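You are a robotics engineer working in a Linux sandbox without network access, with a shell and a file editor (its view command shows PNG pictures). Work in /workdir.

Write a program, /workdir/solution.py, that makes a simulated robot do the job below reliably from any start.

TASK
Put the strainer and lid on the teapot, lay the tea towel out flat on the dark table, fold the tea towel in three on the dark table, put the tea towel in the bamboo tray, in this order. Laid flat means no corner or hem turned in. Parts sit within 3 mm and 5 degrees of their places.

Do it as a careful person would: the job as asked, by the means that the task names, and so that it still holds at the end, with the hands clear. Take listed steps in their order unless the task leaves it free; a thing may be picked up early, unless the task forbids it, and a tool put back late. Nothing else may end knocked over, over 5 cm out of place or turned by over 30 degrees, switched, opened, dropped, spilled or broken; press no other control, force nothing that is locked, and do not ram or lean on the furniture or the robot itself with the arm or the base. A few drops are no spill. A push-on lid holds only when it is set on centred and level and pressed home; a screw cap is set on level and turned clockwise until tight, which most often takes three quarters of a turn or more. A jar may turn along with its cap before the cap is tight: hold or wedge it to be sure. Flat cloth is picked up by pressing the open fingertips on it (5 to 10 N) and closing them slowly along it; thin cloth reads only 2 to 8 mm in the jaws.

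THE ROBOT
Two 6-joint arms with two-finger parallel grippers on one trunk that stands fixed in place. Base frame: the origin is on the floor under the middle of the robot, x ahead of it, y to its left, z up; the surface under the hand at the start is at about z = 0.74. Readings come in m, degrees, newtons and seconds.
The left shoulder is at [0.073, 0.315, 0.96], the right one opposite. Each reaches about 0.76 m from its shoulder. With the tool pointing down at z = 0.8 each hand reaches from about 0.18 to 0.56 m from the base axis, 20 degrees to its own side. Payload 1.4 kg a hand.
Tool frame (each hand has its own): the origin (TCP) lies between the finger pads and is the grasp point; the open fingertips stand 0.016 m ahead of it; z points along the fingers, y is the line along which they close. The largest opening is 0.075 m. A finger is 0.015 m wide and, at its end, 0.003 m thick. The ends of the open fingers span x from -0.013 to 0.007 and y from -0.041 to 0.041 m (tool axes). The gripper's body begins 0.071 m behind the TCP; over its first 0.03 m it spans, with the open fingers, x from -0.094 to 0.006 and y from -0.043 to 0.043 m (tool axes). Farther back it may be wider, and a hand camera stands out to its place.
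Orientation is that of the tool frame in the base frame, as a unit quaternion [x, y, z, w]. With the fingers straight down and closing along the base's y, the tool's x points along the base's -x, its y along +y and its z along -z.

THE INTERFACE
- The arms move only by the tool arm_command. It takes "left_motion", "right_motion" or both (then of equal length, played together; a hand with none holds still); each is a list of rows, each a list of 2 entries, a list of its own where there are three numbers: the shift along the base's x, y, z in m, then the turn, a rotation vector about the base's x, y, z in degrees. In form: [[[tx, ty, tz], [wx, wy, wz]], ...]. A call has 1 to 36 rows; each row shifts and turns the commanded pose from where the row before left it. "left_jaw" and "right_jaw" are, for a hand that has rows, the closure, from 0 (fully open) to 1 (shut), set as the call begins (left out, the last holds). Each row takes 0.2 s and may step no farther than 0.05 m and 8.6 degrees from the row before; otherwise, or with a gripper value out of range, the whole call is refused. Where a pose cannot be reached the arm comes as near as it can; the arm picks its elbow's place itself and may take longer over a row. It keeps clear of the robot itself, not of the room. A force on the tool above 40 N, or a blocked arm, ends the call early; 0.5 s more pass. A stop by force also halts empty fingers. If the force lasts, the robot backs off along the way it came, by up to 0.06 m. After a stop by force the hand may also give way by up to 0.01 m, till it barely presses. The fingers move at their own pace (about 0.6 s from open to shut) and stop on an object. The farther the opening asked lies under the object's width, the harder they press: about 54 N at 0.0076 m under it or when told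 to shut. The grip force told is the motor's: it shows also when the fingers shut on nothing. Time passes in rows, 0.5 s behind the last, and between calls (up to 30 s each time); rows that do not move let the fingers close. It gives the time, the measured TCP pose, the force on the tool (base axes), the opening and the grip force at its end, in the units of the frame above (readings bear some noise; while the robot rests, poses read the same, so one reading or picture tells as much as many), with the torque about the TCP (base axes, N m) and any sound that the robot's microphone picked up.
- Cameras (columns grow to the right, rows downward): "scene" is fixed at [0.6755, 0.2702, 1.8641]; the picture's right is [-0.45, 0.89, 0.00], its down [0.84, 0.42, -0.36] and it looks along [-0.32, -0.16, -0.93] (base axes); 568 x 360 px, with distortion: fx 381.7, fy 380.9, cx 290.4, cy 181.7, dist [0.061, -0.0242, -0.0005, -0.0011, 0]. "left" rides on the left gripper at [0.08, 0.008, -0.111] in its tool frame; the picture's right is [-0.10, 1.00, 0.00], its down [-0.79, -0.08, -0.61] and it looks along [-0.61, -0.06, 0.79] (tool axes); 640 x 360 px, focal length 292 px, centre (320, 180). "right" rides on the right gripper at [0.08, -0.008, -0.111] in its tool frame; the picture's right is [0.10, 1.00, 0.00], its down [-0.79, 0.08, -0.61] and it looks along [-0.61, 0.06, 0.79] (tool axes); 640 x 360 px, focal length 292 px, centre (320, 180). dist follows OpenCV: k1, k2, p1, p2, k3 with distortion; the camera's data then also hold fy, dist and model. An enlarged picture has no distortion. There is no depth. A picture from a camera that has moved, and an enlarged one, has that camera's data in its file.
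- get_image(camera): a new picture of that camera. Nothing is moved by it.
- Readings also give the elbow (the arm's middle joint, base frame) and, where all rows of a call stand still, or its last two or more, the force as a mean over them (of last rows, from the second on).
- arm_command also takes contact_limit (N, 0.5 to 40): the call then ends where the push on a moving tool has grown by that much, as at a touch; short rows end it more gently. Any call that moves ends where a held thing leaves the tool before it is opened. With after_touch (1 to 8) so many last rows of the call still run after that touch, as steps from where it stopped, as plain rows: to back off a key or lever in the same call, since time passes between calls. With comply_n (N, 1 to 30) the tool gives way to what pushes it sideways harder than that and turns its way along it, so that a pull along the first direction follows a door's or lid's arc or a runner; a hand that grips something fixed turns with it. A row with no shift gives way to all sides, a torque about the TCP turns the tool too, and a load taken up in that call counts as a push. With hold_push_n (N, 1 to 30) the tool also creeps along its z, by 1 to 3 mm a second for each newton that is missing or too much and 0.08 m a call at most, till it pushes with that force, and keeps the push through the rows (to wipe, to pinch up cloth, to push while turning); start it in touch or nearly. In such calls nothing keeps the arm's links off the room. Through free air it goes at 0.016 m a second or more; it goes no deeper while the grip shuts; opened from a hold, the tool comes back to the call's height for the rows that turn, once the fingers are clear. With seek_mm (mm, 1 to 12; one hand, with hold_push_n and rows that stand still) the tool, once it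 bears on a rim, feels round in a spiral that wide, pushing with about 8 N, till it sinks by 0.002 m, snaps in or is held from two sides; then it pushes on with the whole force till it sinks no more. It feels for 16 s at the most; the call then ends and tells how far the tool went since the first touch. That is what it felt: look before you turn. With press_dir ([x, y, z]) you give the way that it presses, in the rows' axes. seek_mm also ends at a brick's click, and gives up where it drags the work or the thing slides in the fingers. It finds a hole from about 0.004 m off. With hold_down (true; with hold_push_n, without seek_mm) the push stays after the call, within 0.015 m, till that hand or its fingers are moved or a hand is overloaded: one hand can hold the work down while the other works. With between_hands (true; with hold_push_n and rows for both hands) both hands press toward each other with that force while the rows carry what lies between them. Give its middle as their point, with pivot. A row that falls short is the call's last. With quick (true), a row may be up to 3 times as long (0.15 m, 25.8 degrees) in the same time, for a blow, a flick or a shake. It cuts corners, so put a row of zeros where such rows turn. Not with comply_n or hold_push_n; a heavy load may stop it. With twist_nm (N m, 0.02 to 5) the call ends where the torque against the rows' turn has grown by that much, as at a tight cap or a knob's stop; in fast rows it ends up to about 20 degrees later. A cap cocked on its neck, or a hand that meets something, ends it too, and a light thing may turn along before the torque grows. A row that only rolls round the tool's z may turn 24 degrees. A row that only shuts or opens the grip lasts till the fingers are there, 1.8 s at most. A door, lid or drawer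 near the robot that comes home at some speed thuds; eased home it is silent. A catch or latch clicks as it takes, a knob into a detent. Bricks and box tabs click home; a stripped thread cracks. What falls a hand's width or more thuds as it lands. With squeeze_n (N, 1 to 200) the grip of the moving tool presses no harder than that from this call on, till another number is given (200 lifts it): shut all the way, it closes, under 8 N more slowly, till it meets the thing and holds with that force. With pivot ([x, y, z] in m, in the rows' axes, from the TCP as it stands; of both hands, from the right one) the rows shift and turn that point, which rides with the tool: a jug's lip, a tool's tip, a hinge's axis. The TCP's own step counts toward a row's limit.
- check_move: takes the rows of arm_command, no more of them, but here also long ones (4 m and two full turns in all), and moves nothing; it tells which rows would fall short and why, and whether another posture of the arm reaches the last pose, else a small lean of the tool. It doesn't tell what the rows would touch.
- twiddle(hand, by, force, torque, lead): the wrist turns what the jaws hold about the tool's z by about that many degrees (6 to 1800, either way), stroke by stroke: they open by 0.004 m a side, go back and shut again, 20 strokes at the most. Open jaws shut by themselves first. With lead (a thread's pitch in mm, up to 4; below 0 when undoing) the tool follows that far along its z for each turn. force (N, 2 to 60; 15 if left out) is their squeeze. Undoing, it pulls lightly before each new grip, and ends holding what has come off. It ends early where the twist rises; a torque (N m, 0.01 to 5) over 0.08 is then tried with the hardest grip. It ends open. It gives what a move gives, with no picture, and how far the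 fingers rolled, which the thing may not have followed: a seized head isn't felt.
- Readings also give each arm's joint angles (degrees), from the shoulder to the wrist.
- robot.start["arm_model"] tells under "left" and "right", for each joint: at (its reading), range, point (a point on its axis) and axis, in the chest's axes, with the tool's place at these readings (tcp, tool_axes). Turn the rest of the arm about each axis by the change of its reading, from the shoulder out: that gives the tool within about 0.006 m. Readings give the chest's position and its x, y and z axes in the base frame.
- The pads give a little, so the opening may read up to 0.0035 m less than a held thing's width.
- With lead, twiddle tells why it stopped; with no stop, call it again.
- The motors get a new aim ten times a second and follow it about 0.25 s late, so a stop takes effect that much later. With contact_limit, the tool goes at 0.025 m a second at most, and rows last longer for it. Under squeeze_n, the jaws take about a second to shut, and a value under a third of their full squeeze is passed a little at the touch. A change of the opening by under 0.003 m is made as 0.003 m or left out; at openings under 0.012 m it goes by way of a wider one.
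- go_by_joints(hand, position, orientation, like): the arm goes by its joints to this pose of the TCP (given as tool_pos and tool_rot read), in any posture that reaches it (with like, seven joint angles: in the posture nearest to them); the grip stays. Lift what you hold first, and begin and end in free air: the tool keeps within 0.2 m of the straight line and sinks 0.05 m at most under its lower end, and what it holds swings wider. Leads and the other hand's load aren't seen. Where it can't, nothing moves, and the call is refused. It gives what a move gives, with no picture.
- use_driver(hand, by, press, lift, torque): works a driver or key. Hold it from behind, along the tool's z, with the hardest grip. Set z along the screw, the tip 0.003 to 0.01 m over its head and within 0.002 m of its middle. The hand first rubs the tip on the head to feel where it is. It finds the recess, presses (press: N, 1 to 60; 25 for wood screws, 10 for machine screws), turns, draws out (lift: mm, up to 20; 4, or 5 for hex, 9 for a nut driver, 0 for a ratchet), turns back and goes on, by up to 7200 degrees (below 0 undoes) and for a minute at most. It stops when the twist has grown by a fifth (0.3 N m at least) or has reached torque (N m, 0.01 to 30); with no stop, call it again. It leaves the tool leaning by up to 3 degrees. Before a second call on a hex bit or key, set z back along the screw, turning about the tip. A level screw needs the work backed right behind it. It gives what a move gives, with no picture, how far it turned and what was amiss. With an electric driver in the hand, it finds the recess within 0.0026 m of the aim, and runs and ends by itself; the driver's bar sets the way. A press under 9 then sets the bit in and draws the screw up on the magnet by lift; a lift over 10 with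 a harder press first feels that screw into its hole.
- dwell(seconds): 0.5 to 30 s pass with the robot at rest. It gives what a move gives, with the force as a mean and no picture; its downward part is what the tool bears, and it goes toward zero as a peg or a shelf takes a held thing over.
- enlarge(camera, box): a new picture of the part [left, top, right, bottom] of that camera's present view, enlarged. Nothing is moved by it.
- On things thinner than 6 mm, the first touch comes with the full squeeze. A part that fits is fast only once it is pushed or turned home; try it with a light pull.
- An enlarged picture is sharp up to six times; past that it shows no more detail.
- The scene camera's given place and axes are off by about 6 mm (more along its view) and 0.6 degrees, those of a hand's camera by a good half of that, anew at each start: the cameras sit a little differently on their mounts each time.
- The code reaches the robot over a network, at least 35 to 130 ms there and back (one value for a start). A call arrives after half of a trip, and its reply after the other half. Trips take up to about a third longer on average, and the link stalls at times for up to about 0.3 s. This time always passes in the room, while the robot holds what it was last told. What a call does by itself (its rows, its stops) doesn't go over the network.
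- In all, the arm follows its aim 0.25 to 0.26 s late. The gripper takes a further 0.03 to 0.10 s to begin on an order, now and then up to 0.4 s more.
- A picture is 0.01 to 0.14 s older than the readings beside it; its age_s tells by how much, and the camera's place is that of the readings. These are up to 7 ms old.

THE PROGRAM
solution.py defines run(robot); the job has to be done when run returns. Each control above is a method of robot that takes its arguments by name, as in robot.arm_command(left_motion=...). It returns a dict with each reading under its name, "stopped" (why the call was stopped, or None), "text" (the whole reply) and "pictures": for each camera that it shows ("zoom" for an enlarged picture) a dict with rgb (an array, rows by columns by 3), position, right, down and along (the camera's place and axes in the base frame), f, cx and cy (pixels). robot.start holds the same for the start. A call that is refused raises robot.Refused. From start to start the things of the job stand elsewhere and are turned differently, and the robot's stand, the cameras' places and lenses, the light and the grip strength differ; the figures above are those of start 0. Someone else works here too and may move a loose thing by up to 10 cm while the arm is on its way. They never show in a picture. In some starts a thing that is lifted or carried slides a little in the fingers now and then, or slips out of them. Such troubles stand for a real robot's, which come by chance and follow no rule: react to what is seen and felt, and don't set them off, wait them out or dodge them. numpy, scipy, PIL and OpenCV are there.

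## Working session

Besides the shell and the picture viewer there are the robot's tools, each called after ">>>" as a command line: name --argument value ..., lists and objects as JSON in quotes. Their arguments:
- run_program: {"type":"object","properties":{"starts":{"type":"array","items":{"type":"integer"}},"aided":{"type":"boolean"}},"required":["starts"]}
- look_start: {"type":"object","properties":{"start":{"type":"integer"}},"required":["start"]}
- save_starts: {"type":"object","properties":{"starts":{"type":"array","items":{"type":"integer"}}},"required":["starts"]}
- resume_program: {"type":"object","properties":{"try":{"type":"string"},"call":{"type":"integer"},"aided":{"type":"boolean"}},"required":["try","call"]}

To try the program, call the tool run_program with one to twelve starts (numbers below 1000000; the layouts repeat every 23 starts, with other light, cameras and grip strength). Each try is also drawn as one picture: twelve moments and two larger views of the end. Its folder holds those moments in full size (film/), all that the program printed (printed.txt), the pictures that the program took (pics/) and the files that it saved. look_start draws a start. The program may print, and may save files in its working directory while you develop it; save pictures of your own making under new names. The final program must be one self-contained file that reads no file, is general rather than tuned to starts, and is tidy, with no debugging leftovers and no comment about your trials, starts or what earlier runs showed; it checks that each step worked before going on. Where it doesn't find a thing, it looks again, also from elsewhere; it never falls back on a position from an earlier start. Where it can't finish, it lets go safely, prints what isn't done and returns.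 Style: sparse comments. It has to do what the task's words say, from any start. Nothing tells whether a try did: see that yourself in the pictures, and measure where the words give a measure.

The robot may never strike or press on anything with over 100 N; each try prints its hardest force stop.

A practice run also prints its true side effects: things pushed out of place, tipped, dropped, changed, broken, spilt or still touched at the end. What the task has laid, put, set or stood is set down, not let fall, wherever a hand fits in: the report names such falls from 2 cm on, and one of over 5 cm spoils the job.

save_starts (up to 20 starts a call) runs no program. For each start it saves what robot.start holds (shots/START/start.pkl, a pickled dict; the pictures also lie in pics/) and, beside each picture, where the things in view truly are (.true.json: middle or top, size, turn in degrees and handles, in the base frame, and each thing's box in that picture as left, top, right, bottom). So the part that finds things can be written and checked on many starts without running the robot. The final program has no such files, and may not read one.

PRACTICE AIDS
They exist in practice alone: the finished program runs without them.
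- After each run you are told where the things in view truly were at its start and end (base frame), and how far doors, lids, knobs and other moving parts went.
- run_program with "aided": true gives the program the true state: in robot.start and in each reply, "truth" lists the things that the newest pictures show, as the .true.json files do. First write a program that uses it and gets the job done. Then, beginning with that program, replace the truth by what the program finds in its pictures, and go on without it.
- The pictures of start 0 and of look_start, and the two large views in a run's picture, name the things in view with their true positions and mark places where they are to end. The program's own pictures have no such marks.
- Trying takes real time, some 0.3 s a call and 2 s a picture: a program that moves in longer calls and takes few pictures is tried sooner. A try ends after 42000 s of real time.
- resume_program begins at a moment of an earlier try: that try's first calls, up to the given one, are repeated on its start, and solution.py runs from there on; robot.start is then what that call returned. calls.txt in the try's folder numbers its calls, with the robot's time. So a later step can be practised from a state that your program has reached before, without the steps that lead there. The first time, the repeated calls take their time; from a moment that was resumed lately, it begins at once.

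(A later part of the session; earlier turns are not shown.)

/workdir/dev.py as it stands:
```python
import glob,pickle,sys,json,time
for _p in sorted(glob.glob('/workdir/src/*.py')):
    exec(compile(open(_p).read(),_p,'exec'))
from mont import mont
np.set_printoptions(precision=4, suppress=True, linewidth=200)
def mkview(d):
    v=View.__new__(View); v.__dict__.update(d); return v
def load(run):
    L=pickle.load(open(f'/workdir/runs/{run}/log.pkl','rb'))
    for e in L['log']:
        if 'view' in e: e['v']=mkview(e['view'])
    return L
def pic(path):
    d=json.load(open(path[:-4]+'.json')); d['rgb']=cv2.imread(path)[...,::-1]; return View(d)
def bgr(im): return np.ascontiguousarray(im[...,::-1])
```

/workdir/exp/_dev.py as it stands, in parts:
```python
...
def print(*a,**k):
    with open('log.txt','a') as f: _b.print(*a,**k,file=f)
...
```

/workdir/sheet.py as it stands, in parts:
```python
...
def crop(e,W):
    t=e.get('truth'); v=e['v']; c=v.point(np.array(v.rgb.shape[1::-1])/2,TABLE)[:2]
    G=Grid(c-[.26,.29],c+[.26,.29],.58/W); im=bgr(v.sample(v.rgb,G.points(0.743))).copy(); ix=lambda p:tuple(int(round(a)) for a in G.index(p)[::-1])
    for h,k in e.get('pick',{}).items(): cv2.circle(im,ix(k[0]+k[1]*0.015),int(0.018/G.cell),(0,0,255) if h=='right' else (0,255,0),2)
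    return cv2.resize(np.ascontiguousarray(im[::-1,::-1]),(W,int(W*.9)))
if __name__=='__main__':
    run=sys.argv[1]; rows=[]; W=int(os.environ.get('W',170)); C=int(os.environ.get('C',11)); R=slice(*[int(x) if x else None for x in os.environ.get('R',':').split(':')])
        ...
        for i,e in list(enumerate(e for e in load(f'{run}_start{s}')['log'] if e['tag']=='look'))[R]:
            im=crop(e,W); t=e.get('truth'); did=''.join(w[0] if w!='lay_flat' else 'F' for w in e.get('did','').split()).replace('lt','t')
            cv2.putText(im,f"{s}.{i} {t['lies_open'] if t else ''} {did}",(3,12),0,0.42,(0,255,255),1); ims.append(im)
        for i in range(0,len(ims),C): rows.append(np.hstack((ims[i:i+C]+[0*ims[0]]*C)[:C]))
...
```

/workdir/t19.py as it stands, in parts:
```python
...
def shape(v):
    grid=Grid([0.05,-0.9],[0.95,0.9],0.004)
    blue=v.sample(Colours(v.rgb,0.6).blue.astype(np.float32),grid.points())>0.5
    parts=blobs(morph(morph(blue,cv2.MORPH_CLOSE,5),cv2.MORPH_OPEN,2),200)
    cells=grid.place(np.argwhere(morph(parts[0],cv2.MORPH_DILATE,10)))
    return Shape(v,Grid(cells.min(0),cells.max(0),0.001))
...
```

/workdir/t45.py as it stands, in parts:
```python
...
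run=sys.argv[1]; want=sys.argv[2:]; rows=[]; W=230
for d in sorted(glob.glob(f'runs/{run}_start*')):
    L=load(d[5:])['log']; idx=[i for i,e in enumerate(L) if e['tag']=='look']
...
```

>>> run_program --starts '[276,277,279,280,284,287,288,291,293,295,296,297]' --aided true

```text
start 276: the program ran to its end; ended at 439 s after 247 calls; force stops 0; side effects: none; picture: runs/021_start276/film.png
truly, at the start (base frame, m): teapot middle [0.397, 0.52, 0.778], turned 62.0 degrees; tea strainer middle [0.283, 0.29, 0.77], turned -4.0 degrees; teapot lid middle [0.353, 0.19, 0.757], turned -62.0 degrees; tea towel middle [0.385, -0.03, 0.76], its own corners [[0.403, 0.072, 0.741], [0.347, 0.009, 0.741], [0.399, -0.177, 0.741], [0.389, -0.053, 0.796]], 18% lying open; dark table top [0.485, 0.05, 0.74], turned -90.0 degrees; towel tray top [0.41, -0.31, 0.746], turned -90.0 degrees; bamboo tray middle [0.41, -0.31, 0.751], turned -90.0 degrees
truly, at the end (base frame, m): teapot middle [0.401, 0.52, 0.778], turned 68.0 degrees; tea strainer middle [0.401, 0.52, 0.796], turned 38.0 degrees; teapot lid middle [0.401, 0.52, 0.836], turned -1.0 degrees; tea towel middle [0.368, -0.262, 0.754], its own corners [[0.251, -0.08, 0.746], [0.412, -0.052, 0.75], [0.522, -0.405, 0.768], [0.389, -0.435, 0.758]], 57% lying open; dark table top [0.485, 0.05, 0.74], turned -90.0 degrees; towel tray top [0.41, -0.31, 0.746], turned -90.0 degrees; bamboo tray middle [0.41, -0.31, 0.751], turned -90.0 degrees

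start 277: the program ran to its end; ended at 416 s after 265 calls; force stops 1, the hardest at 45 N; side effects: none; picture: runs/021_start277/film.png
truly, at the start (base frame, m): teapot middle [0.631, 0.135, 0.778], turned -13.0 degrees; tea strainer middle [0.478, 0.173, 0.77], turned -76.0 degrees; teapot lid middle [0.316, 0.149, 0.757], turned -171.0 degrees; tea towel middle [0.547, -0.109, 0.762], its own corners [[0.523, 0.007, 0.741], [0.498, -0.094, 0.741], [0.626, -0.219, 0.741], [0.519, -0.168, 0.767]], 17% lying open; dark table top [0.535, -0.1, 0.74], turned -90.0 degrees; towel tray top [0.46, -0.46, 0.746], turned -90.0 degrees; bamboo tray middle [0.46, -0.46, 0.751], turned -90.0 degrees
truly, at the end (base frame, m): teapot middle [0.631, 0.135, 0.778], turned -13.0 degrees; tea strainer middle [0.631, 0.134, 0.796], turned -75.0 degrees; teapot lid middle [0.632, 0.135, 0.836], turned -135.0 degrees; tea towel middle [0.448, -0.107, 0.746], its own corners [[0.588, 0.03, 0.749], [0.641, -0.241, 0.754], [0.261, -0.259, 0.749], [0.251, 0.026, 0.741]], 80% lying open; dark table top [0.535, -0.1, 0.74], turned -90.0 degrees; towel tray top [0.459, -0.46, 0.746], turned -90.0 degrees; bamboo tray middle [0.459, -0.46, 0.751], turned -90.0 degrees

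start 279: the program ran to its end; ended at 437 s after 209 calls; force stops 0; side effects: none; picture: runs/021_start279/film.png
truly, at the start (base frame, m): teapot middle [0.515, 0.146, 0.778], turned 26.0 degrees; tea strainer middle [0.33, 0.282, 0.77], turned -81.0 degrees; teapot lid middle [0.29, 0.1, 0.757], turned -6.0 degrees; tea towel middle [0.441, -0.167, 0.76], its own corners [[0.389, -0.057, 0.741], [0.378, -0.156, 0.741], [0.543, -0.269, 0.741], [0.427, -0.234, 0.755]], 18% lying open; dark table top [0.485, -0.1, 0.74], turned -90.0 degrees; towel tray top [0.41, -0.46, 0.746], turned -90.0 degrees; bamboo tray middle [0.41, -0.46, 0.751], turned -90.0 degrees
truly, at the end (base frame, m): teapot middle [0.515, 0.146, 0.778], turned 26.0 degrees; tea strainer middle [0.54, 0.139, 0.846], turned -97.0 degrees; teapot lid middle [0.29, 0.1, 0.757], turned -6.0 degrees; tea towel middle [0.464, -0.244, 0.749], its own corners [[0.32, -0.138, 0.741], [0.551, -0.037, 0.754], [0.315, -0.34, 0.757], [0.515, -0.477, 0.756]], 55% lying open; dark table top [0.485, -0.1, 0.74], turned -90.0 degrees; towel tray top [0.41, -0.46, 0.746], turned -90.0 degrees; bamboo tray middle [0.41, -0.46, 0.751], turned -90.0 degrees

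start 280: the program ran to its end; ended at 429 s after 251 calls; force stops 0; side effects: none; picture: runs/021_start280/film.png
truly, at the start (base frame, m): teapot middle [0.627, 0.152, 0.778], turned -147.0 degrees; tea strainer middle [0.264, 0.209, 0.77], turned -7.0 degrees; teapot lid middle [0.258, 0.448, 0.757], turned 89.0 degrees; tea towel middle [0.482, -0.056, 0.765], its own corners [[0.423, 0.041, 0.741], [0.407, -0.034, 0.741], [0.576, -0.152, 0.741], [0.44, -0.115, 0.756]], 18% lying open; dark table top [0.485, 0.0, 0.74], turned -90.0 degrees; towel tray top [0.41, -0.36, 0.746], turned -90.0 degrees; bamboo tray middle [0.41, -0.36, 0.751], turned -90.0 degrees
truly, at the end (base frame, m): teapot middle [0.627, 0.152, 0.778], turned -147.0 degrees; tea strainer middle [0.627, 0.151, 0.796], turned 91.0 degrees; teapot lid middle [0.627, 0.151, 0.836], turned -52.0 degrees; tea towel middle [0.35, -0.105, 0.752], its own corners [[0.365, 0.134, 0.746], [0.275, -0.039, 0.751], [0.358, -0.35, 0.749], [0.353, -0.139, 0.741]], 39% lying open; dark table top [0.485, 0.0, 0.74], turned -90.0 degrees; towel tray top [0.412, -0.359, 0.746], turned -90.0 degrees; bamboo tray middle [0.412, -0.359, 0.751], turned -90.0 degrees

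start 284: the program ran to its end; ended at 451 s after 262 calls; force stops 0; side effects: none; picture: runs/021_start284/film.png
truly, at the start (base frame, m): teapot middle [0.55, 0.223, 0.778], turned -118.0 degrees; tea strainer middle [0.384, 0.435, 0.77], turned -103.0 degrees; teapot lid middle [0.408, 0.158, 0.757], turned -26.0 degrees; tea towel middle [0.519, -0.048, 0.759], its own corners [[0.516, 0.071, 0.741], [0.477, -0.016, 0.741], [0.574, -0.187, 0.741], [0.536, -0.057, 0.785]], 19% lying open; dark table top [0.585, 0.0, 0.74], turned -90.0 degrees; towel tray top [0.51, -0.36, 0.746], turned -90.0 degrees
truly, at the end (base frame, m): teapot middle [0.55, 0.223, 0.778], turned -118.0 degrees; tea strainer middle [0.55, 0.222, 0.796], turned -139.0 degrees; teapot lid middle [0.55, 0.223, 0.836], turned -16.0 degrees; tea towel middle [0.403, -0.105, 0.75], its own corners [[0.414, 0.135, 0.76], [0.41, -0.069, 0.75], [0.451, -0.346, 0.748], [0.382, -0.151, 0.741]], 49% lying open; dark table top [0.585, 0.0, 0.74], turned -90.0 degrees; towel tray top [0.515, -0.361, 0.746], turned -90.0 degrees

start 287: the program ran to its end; ended at 424 s after 250 calls; force stops 0; side effects: none; picture: runs/021_start287/film.png
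truly, at the start (base frame, m): teapot middle [0.397, 0.25, 0.778], turned 3.0 degrees; tea strainer middle [0.293, 0.459, 0.77], turned -3.0 degrees; teapot lid middle [0.384, 0.39, 0.757], turned -17.0 degrees; tea towel middle [0.471, 0.049, 0.76], its own corners [[0.47, 0.169, 0.741], [0.424, 0.092, 0.741], [0.519, -0.093, 0.741], [0.471, 0.025, 0.784]], 18% lying open; dark table top [0.535, 0.05, 0.74], turned -90.0 degrees; towel tray top [0.46, -0.31, 0.746], turned -90.0 degrees; bamboo tray middle [0.46, -0.31, 0.751], turned -90.0 degrees
truly, at the end (base frame, m): teapot middle [0.397, 0.25, 0.778], turned 3.0 degrees; tea strainer middle [0.398, 0.249, 0.796], turned -58.0 degrees; teapot lid middle [0.397, 0.249, 0.836], turned -42.0 degrees; tea towel middle [0.467, -0.082, 0.749], its own corners [[0.597, -0.307, 0.753], [0.338, -0.187, 0.755], [0.512, 0.171, 0.751], [0.356, -0.002, 0.746]], 52% lying open; dark table top [0.535, 0.05, 0.74], turned -90.0 degrees; towel tray top [0.46, -0.31, 0.746], turned -90.0 degrees; bamboo tray middle [0.46, -0.31, 0.751], turned -90.0 degrees

start 288: the program ran to its end; ended at 404 s after 253 calls; force stops 0; side effects: none; picture: runs/021_start288/film.png
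truly, at the start (base frame, m): teapot middle [0.49, 0.407, 0.778], turned 12.0 degrees; tea strainer middle [0.342, 0.326, 0.77], turned -11.0 degrees; teapot lid middle [0.372, 0.233, 0.757], turned -165.0 degrees; tea towel middle [0.615, 0.039, 0.761], its own corners [[0.574, 0.143, 0.741], [0.556, 0.051, 0.741], [0.708, -0.053, 0.743], [0.584, -0.029, 0.764]], 19% lying open; dark table top [0.585, 0.05, 0.74], turned -90.0 degrees; towel tray top [0.51, -0.31, 0.746], turned -90.0 degrees; bamboo tray middle [0.51, -0.31, 0.751], turned -90.0 degrees
truly, at the end (base frame, m): teapot middle [0.49, 0.407, 0.778], turned 12.0 degrees; teapot lid middle [0.49, 0.407, 0.836], turned -110.0 degrees; tea towel middle [0.503, 0.085, 0.744], its own corners [[0.593, 0.318, 0.741], [0.357, 0.168, 0.754], [0.528, -0.139, 0.752], [0.413, 0.054, 0.741]], 54% lying open; dark table top [0.585, 0.05, 0.74], turned -90.0 degrees; towel tray top [0.51, -0.31, 0.746], turned -90.0 degrees; bamboo tray middle [0.51, -0.31, 0.751], turned -90.0 degrees

start 291: the program ran to its end; ended at 419 s after 252 calls; force stops 0; side effects: none; picture: runs/021_start291/film.png
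truly, at the start (base frame, m): teapot middle [0.602, 0.08, 0.778], turned -109.0 degrees; tea strainer middle [0.311, 0.132, 0.77], turned 75.0 degrees; teapot lid middle [0.32, 0.002, 0.757], turned -153.0 degrees; tea towel middle [0.434, -0.233, 0.76], its own corners [[0.439, -0.114, 0.741], [0.392, -0.198, 0.741], [0.461, -0.378, 0.741], [0.444, -0.258, 0.781]], 18% lying open; dark table top [0.535, -0.15, 0.74], turned -90.0 degrees; towel tray top [0.46, -0.51, 0.746], turned -90.0 degrees
truly, at the end (base frame, m): teapot middle [0.602, 0.08, 0.778], turned -109.0 degrees; tea strainer middle [0.602, 0.08, 0.796], turned 105.0 degrees; teapot lid middle [0.602, 0.08, 0.836], turned -122.0 degrees; tea towel middle [0.466, -0.192, 0.745], its own corners [[0.274, -0.332, 0.747], [0.28, -0.068, 0.741], [0.679, -0.076, 0.746], [0.644, -0.186, 0.761]], 70% lying open; dark table top [0.535, -0.15, 0.74], turned -90.0 degrees; towel tray top [0.46, -0.51, 0.746], turned -90.0 degrees; bamboo tray middle [0.46, -0.51, 0.751], turned -90.0 degrees

start 293: the program ran to its end; ended at 409 s after 302 calls; force stops 0; side effects: none; picture: runs/021_start293/film.png
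truly, at the start (base frame, m): teapot middle [0.545, 0.22, 0.778], turned -47.0 degrees; tea strainer middle [0.376, 0.296, 0.77], turned 120.0 degrees; teapot lid middle [0.362, 0.073, 0.757], turned -111.0 degrees; tea towel middle [0.465, -0.115, 0.76], its own corners [[0.465, -0.004, 0.741], [0.42, -0.078, 0.741], [0.516, -0.252, 0.741], [0.501, -0.137, 0.785]], 18% lying open; dark table top [0.585, -0.1, 0.74], turned -90.0 degrees; towel tray top [0.51, -0.46, 0.746], turned -90.0 degrees; bamboo tray middle [0.51, -0.46, 0.751], turned -90.0 degrees
truly, at the end (base frame, m): teapot middle [0.543, 0.221, 0.778], turned -46.0 degrees; tea strainer middle [0.543, 0.221, 0.796], turned 59.0 degrees; teapot lid middle [0.544, 0.221, 0.836], turned -91.0 degrees; tea towel middle [0.487, -0.046, 0.743], its own corners [[0.341, 0.1, 0.741], [0.343, -0.191, 0.741], [0.631, -0.181, 0.745], [0.595, 0.073, 0.741]], 80% lying open; dark table top [0.585, -0.1, 0.74], turned -90.0 degrees; towel tray top [0.51, -0.46, 0.746], turned -90.0 degrees; bamboo tray middle [0.51, -0.46, 0.751], turned -90.0 degrees

start 295: the program ran to its end; ended at 406 s after 272 calls; force stops 0; side effects: none; picture: runs/021_start295/film.png
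truly, at the start (base frame, m): teapot middle [0.418, 0.429, 0.778], turned 109.0 degrees; tea strainer middle [0.273, 0.386, 0.77], turned -90.0 degrees; teapot lid middle [0.207, 0.267, 0.757], turned -14.0 degrees; tea towel middle [0.484, 0.036, 0.76], its own corners [[0.416, 0.13, 0.741], [0.422, 0.039, 0.741], [0.595, -0.034, 0.741], [0.469, -0.028, 0.758]], 18% lying open; dark table top [0.485, 0.0, 0.74], turned -90.0 degrees; towel tray top [0.41, -0.36, 0.746], turned -90.0 degrees; bamboo tray middle [0.41, -0.36, 0.751], turned -90.0 degrees
truly, at the end (base frame, m): teapot middle [0.418, 0.429, 0.778], turned 109.0 degrees; teapot lid middle [0.418, 0.43, 0.836], turned 21.0 degrees; tea towel middle [0.46, -0.007, 0.746], its own corners [[0.669, 0.083, 0.741], [0.61, 0.0, 0.758], [0.294, -0.111, 0.75], [0.362, 0.119, 0.751]], 61% lying open; dark table top [0.485, 0.0, 0.74], turned -90.0 degrees; bamboo tray middle [0.407, -0.353, 0.751], turned -92.0 degrees

start 296: the program ran to its end; ended at 428 s after 272 calls; force stops 0; side effects: none; picture: runs/021_start296/film.png
truly, at the start (base frame, m): teapot middle [0.388, 0.026, 0.778], turned 160.0 degrees; tea strainer middle [0.521, 0.212, 0.77], turned -148.0 degrees; teapot lid middle [0.302, 0.284, 0.757], turned -72.0 degrees; tea towel middle [0.383, -0.236, 0.763], its own corners [[0.35, -0.123, 0.741], [0.316, -0.198, 0.741], [0.47, -0.331, 0.741], [0.35, -0.278, 0.768]], 18% lying open; dark table top [0.485, -0.15, 0.74], turned -90.0 degrees; towel tray top [0.41, -0.51, 0.746], turned -90.0 degrees; bamboo tray middle [0.41, -0.51, 0.751], turned -90.0 degrees
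truly, at the end (base frame, m): teapot middle [0.388, 0.026, 0.778], turned 160.0 degrees; tea strainer middle [0.386, 0.026, 0.796], turned -173.0 degrees; teapot lid middle [0.387, 0.027, 0.836], turned -113.0 degrees; tea towel middle [0.451, -0.307, 0.748], its own corners [[0.53, -0.058, 0.741], [0.298, -0.231, 0.75], [0.528, -0.549, 0.761], [0.304, -0.39, 0.762]], 58% lying open; dark table top [0.485, -0.15, 0.74], turned -90.0 degrees; towel tray top [0.406, -0.51, 0.746], turned -90.0 degrees; bamboo tray middle [0.406, -0.51, 0.751], turned -90.0 degrees

start 297: the program ran to its end; ended at 414 s after 236 calls; force stops 0; side effects: none; picture: runs/021_start297/film.png
truly, at the start (base frame, m): teapot middle [0.468, 0.095, 0.778], turned -16.0 degrees; tea strainer middle [0.414, 0.454, 0.77], turned 95.0 degrees; teapot lid middle [0.401, 0.255, 0.757], turned 0.0 degrees; tea towel middle [0.509, -0.153, 0.761], its own corners [[0.428, -0.064, 0.741], [0.457, -0.166, 0.741], [0.625, -0.223, 0.741], [0.499, -0.21, 0.789]], 21% lying open; dark table top [0.585, -0.1, 0.74], turned -90.0 degrees; towel tray top [0.51, -0.46, 0.746], turned -90.0 degrees; bamboo tray middle [0.51, -0.46, 0.751], turned -90.0 degrees
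truly, at the end (base frame, m): teapot middle [0.468, 0.095, 0.778], turned -16.0 degrees; teapot lid middle [0.469, 0.094, 0.836], turned 10.0 degrees; tea towel middle [0.479, -0.137, 0.745], its own corners [[0.337, -0.293, 0.744], [0.301, -0.045, 0.749], [0.685, -0.058, 0.746], [0.627, -0.251, 0.763]], 65% lying open; dark table top [0.585, -0.1, 0.74], turned -90.0 degrees; towel tray top [0.511, -0.46, 0.746], turned -90.0 degrees; bamboo tray middle [0.511, -0.46, 0.751], turned -90.0 degrees
```

```bash
cd /workdir; cp -r src tmp/src_021; W=150 C=12 R=0:12 python3 sheet.py 021 276 277 279 280 284 287 288 291 293 295 296 297
```

```text
(no output)
```

View /workdir/tmp/m.png

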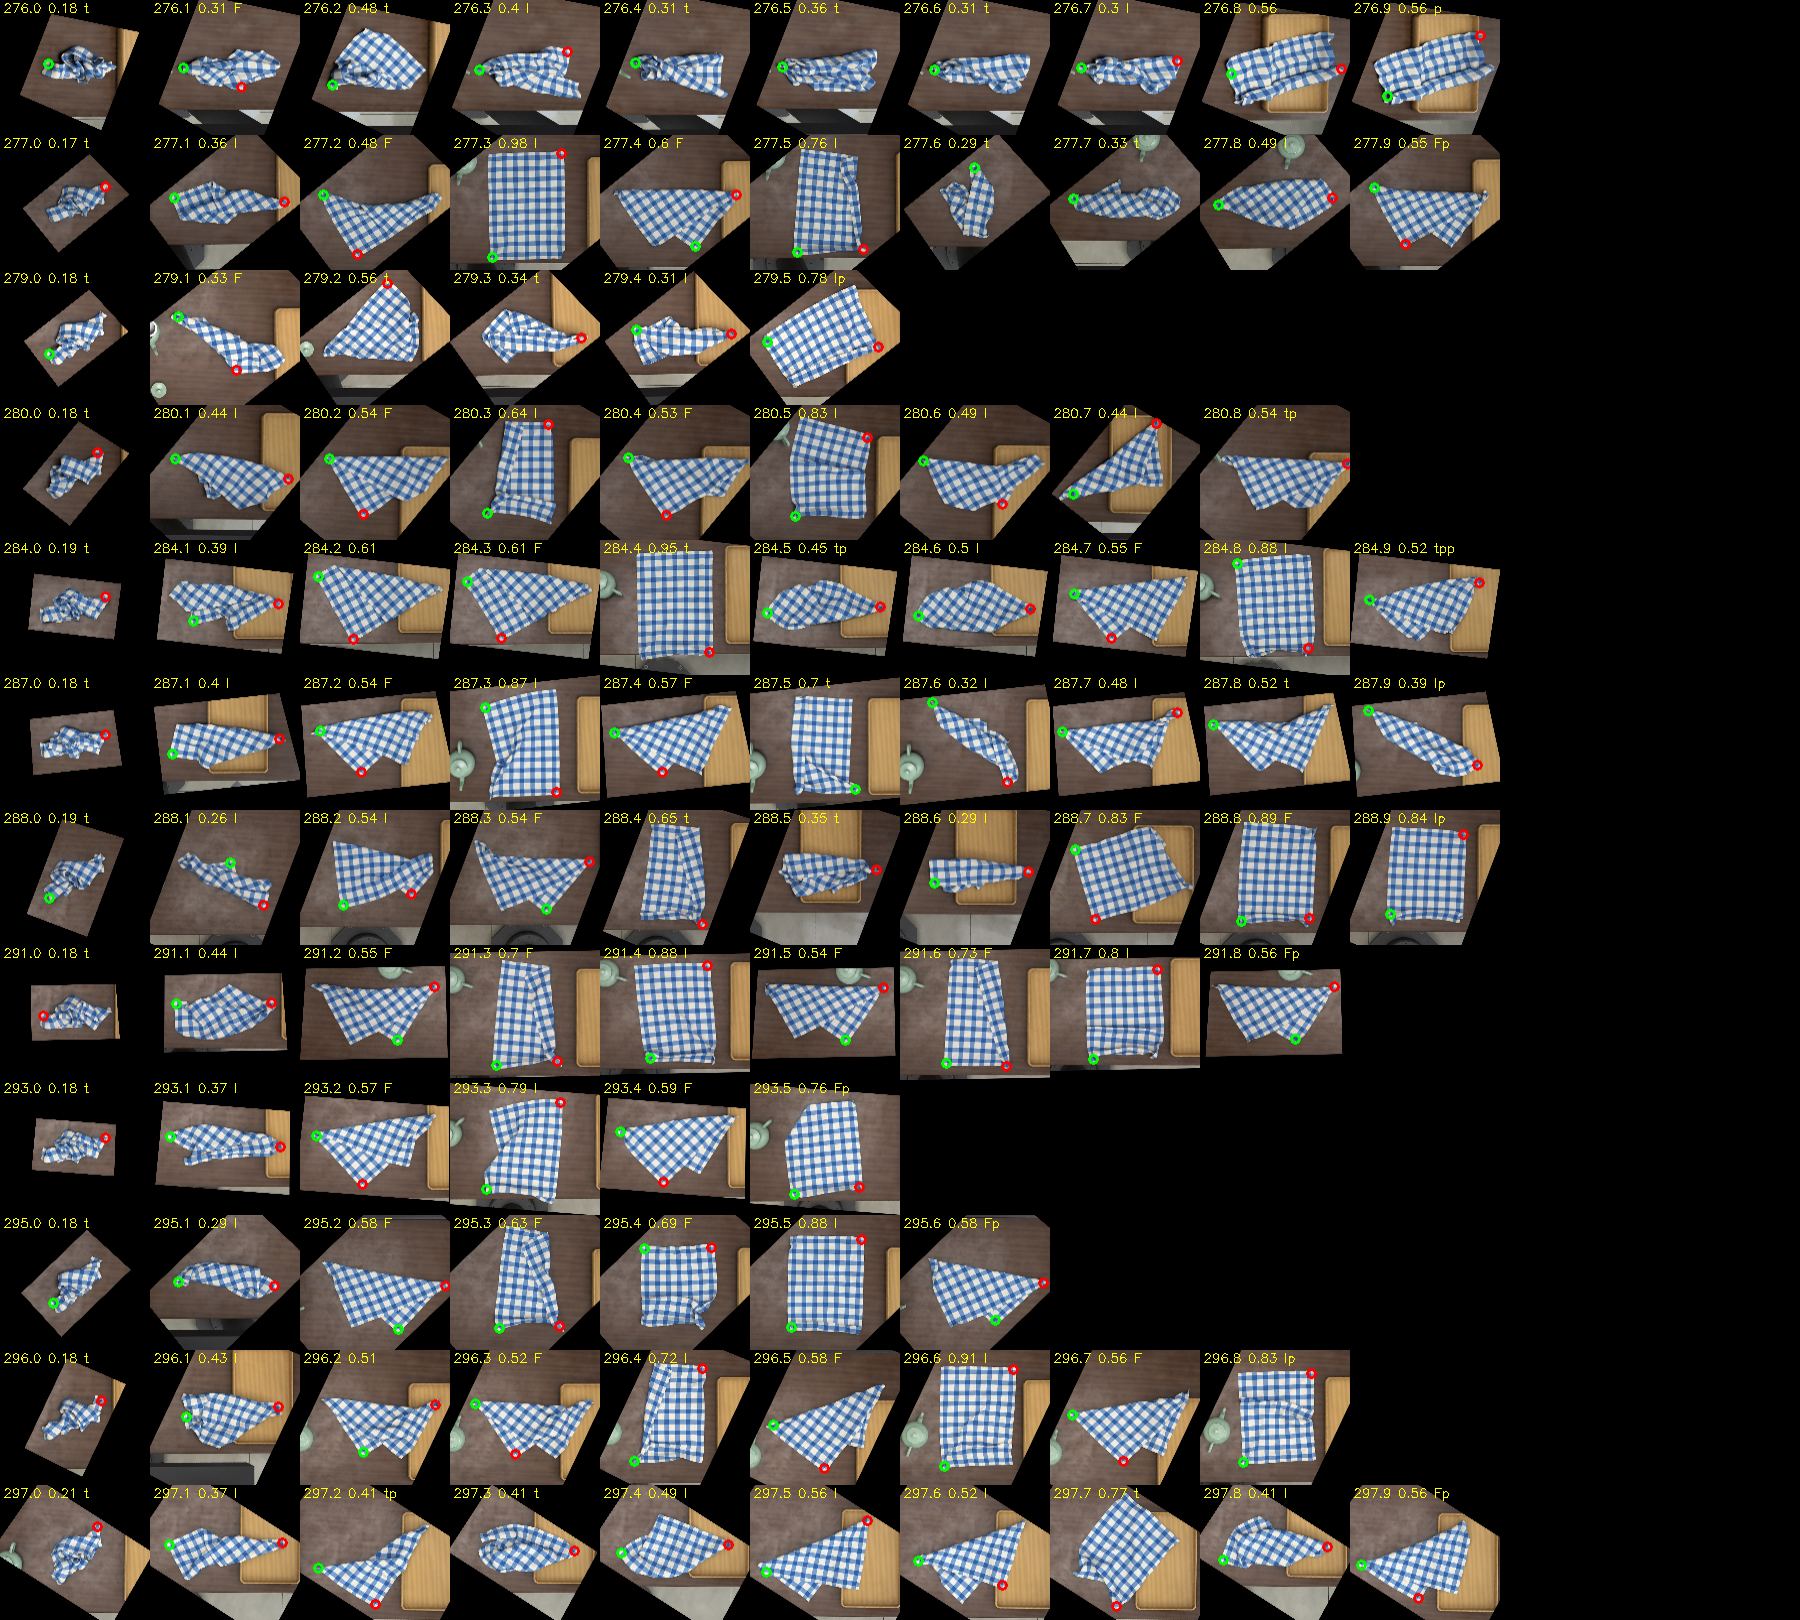

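```bash
cd /workdir; cat > t60.py <<'EOF'
# table of lay_flats in a run, and montage: before | hung | low | after
from sheet import *
def lays(run):
    for d in sorted(glob.glob(f'runs/{run}_start*')):
        s=d.split('start')[1]; log=load(d[5:])['log']; idx=[k for k,e in enumerate(log) if e['tag']=='look']
        for i,k in enumerate(idx):
            if 'lay_flat' in log[k].get('did','') and i+1<len(idx): yield s,i,log[k],log[k+1:idx[i+1]],log[idx[i+1]]
def fit(im,W,H):
    f=min(W/im.shape[1],H/im.shape[0]); im=cv2.resize(im,None,fx=f,fy=f,interpolation=cv2.INTER_AREA); o=np.zeros((H,W,3),np.uint8); o[:im.shape[0],:im.shape[1]]=im[:H,:W]; return o
if __name__=='__main__':
    want=sys.argv[2:]; rows=[]; W=int(os.environ.get('W',300)); H=int(W*.9)
    for s,i,e,mid,a in lays(sys.argv[1]):
        if not want: print(f'{s}.{i}',e.get('variant'),{h[0]:k for h,k in e['kinds'].items()},e['truth']['lies_open'],'->',a['truth']['lies_open'])
        if f'{s}.{i}' in want:
            ims=[fit(crop(e,W),W,H)]+[fit(bgr(m['v'].rgb),int(W*1.25),H) for m in mid if m['tag'] in os.environ.get('T','~hung ~low handlow').split()]+[fit(crop(dict(a,pick={}),W),W,H)]
            im=np.hstack(ims); cv2.putText(im,f"{s}.{i} {e.get('variant')} {a['truth']['lies_open']}",(3,14),0,0.5,(0,255,255),1); rows.append(im)
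    if rows: cv2.imwrite('tmp/m.png',np.vstack(rows))
EOF
python3 t60.py 021 | sed "s/[',]//g"; W=260 python3 t60.py 021 277.2 284.3 291.3 295.4 296.5 288.7
```

```text
276.1 {roll: 0 wipe: 0} {l: [(15 90 0.5 False)] r: [(15 90 0.5 False) (27 90 0.4 False)]} 0.31 -> 0.48
277.2 {roll: 0 wipe: 0} {l: [(15 90 0.5 False)] r: [(14 45 0.5 True)]} 0.48 -> 0.98
277.4 {roll: 1 wipe: 0} {l: [(17 65 0.5 True)] r: [(15 90 0.5 False) (27 90 0.4 False)]} 0.6 -> 0.76
279.1 {roll: 1 wipe: 0} {l: [(15 90 0.5 False)] r: [(15 90 0.5 False) (27 90 0.4 False)]} 0.33 -> 0.56
280.2 {roll: 0 wipe: 0} {l: [(15 90 0.5 False)] r: [(17 65 0.5 True)]} 0.54 -> 0.64
280.4 {roll: 1 wipe: 1} {l: [(15 90 0.5 False)] r: [(14 45 0.5 True)]} 0.53 -> 0.83
284.3 {roll: 1 wipe: 0} {l: [(17 65 0.5 True)] r: [(17 90 0.3 True)]} 0.61 -> 0.95
284.7 {roll: 1 wipe: 1} {l: [(15 90 0.5 False)] r: [(17 65 0.5 True)]} 0.55 -> 0.88
287.2 {roll: 1 wipe: 0} {l: [(15 90 0.5 False)] r: [(17 65 0.5 True)]} 0.54 -> 0.87
287.4 {roll: 1 wipe: 0} {l: [(15 90 0.5 False)] r: [(14 45 0.5 True)]} 0.57 -> 0.7
288.3 {roll: 1 wipe: 0} {l: [(17 65 0.5 True)] r: [(15 90 0.5 False)]} 0.54 -> 0.65
288.7 {roll: 0 wipe: 1} {l: [(14 45 0.5 True)] r: [(17 65 0.5 True)]} 0.83 -> 0.89
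288.8 {roll: 1 wipe: 1} {l: [(15 90 0.5 False)] r: [(15 90 0.5 False)]} 0.89 -> 0.84
291.2 {roll: 0 wipe: 1} {l: [(17 90 0.3 True)] r: [(15 90 0.5 False)]} 0.55 -> 0.7
291.3 {roll: 1 wipe: 1} {l: [(17 90 0.3 True) (17 65 0.5 True)] r: [(15 90 0.5 False)]} 0.7 -> 0.88
291.5 {roll: 1 wipe: 0} {l: [(17 65 0.5 True)] r: [(15 90 0.5 False)]} 0.54 -> 0.73
291.6 {roll: 0 wipe: 0} {l: [(14 45 0.5 True)] r: [(15 90 0.5 False)]} 0.73 -> 0.8
293.2 {roll: 0 wipe: 0} {l: [(15 90 0.5 False)] r: [(17 65 0.5 True) (14 45 0.5 True)]} 0.57 -> 0.79
293.4 {roll: 1 wipe: 0} {l: [(15 90 0.5 False)] r: [(17 65 0.5 True)]} 0.59 -> 0.76
295.2 {roll: 0 wipe: 0} {l: [(17 65 0.5 True) (14 45 0.5 True)] r: [(15 90 0.5 False)]} 0.58 -> 0.63
295.3 {roll: 0 wipe: 1} {l: [(17 65 0.5 True)] r: [(15 90 0.5 False)]} 0.63 -> 0.69
295.4 {roll: 0 wipe: 1} {l: [(14 45 0.5 True)] r: [(17 65 0.5 True)]} 0.69 -> 0.88
296.3 {roll: 0 wipe: 0} {l: [(15 90 0.5 False) (27 90 0.4 False)] r: [(14 45 0.5 True)]} 0.52 -> 0.72
296.5 {roll: 1 wipe: 1} {l: [(15 90 0.5 False)] r: [(17 65 0.5 True)]} 0.58 -> 0.91
296.7 {roll: 1 wipe: 0} {l: [(15 90 0.5 False) (27 90 0.4 False)] r: [(14 45 0.5 True)]} 0.56 -> 0.83
```

View /workdir/tmp/m.png

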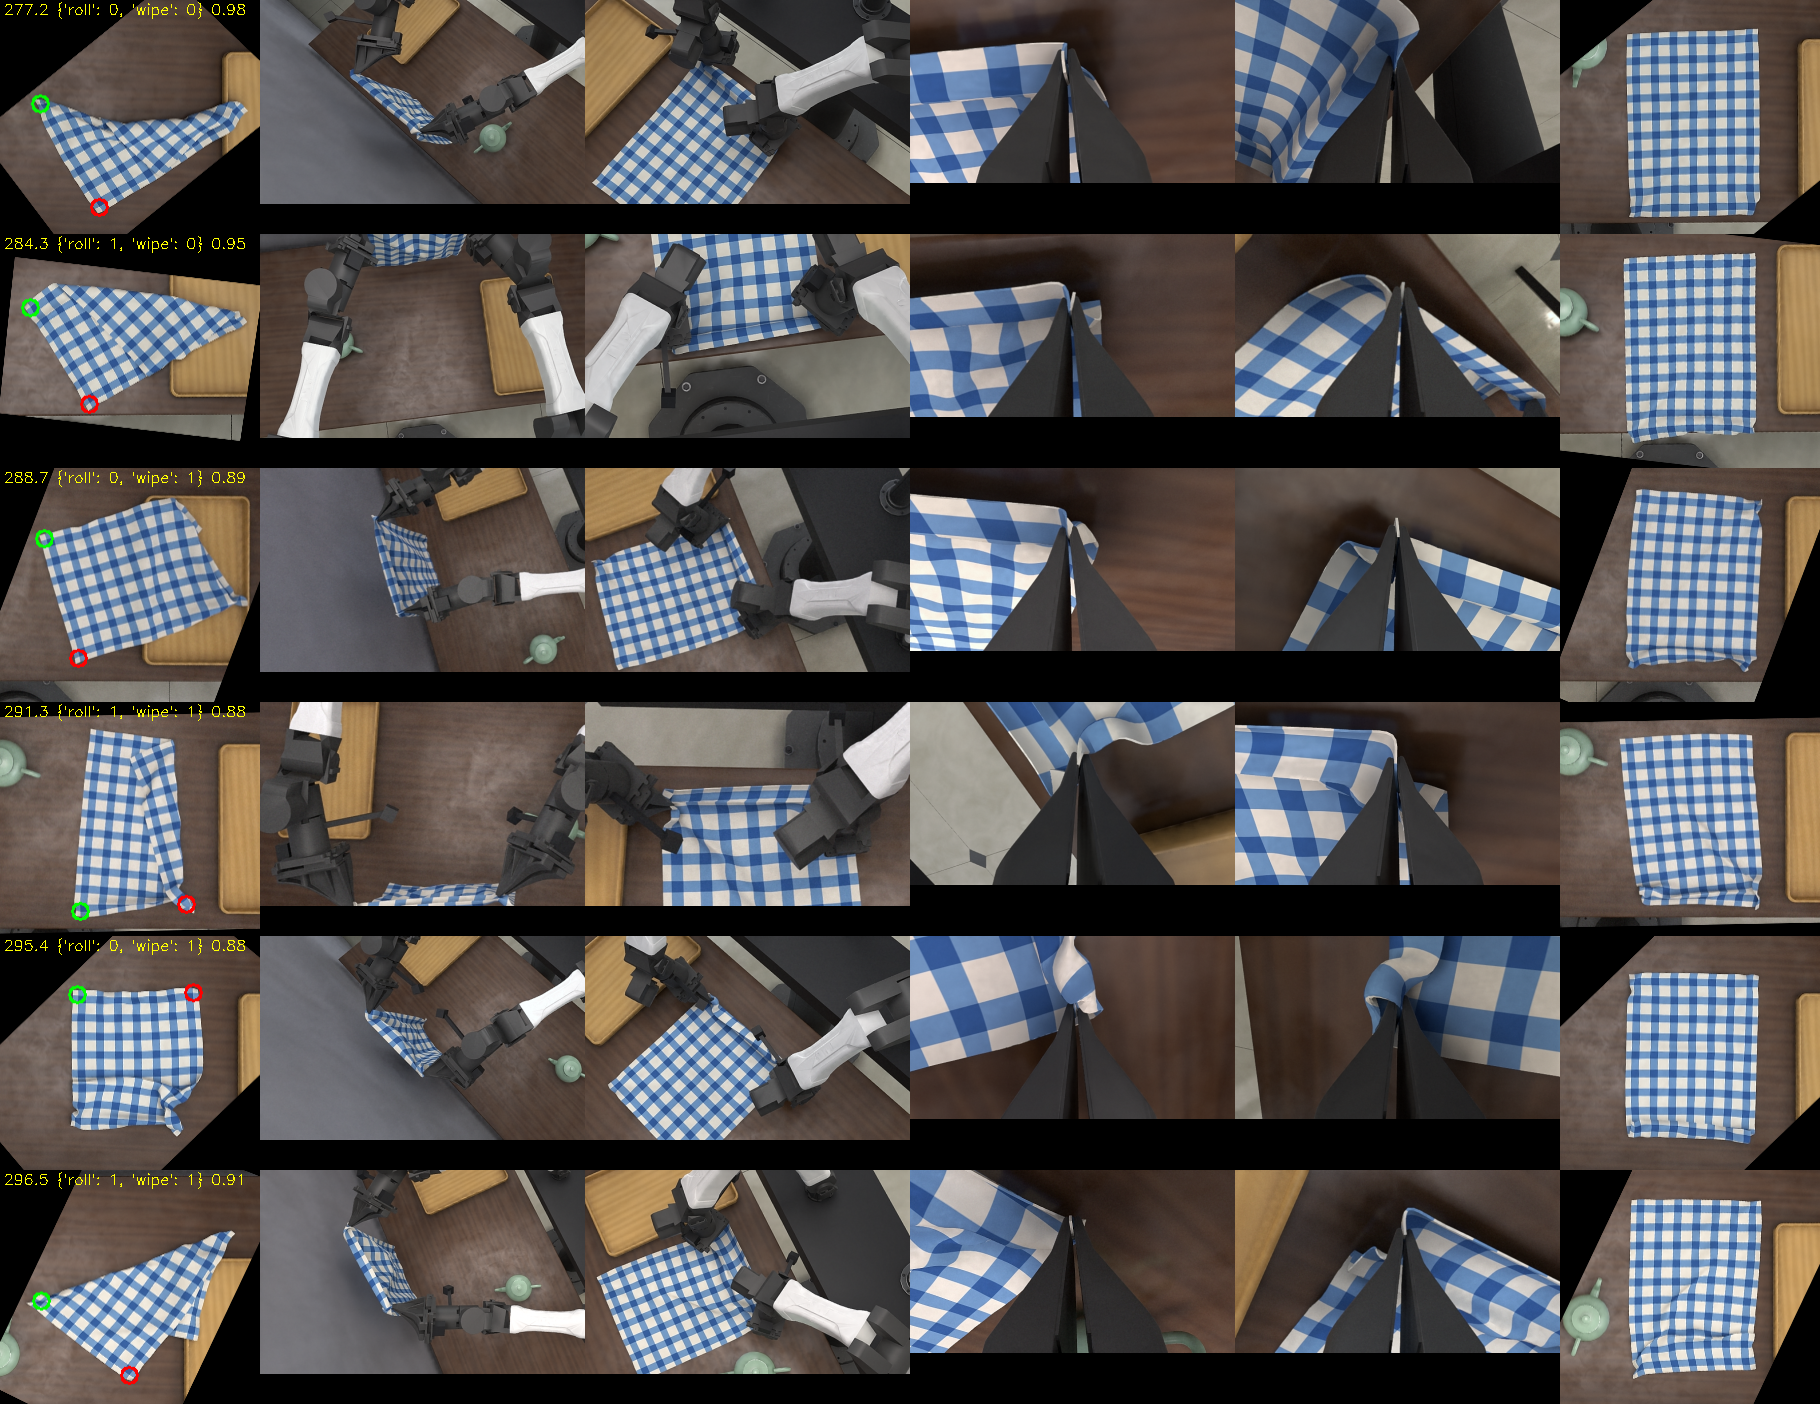

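```bash
cd /workdir; W=330 T="~hung" python3 t60.py 021 277.4 291.2 291.5 295.2 288.3 280.2 296.3 277.2 284.7 280.4 296.7 287.2 293.2 293.4; python3 - <<'EOF'
import cv2,numpy as np
im=cv2.imread('/workdir/tmp/m.png'); h=im.shape[0]//2; im=np.hstack([im[:h],im[h:2*h]]); cv2.imwrite('/workdir/tmp/m.png',cv2.resize(im,None,fx=.85,fy=.85,interpolation=cv2.INTER_AREA))
EOF
```

```text
(no output)
```

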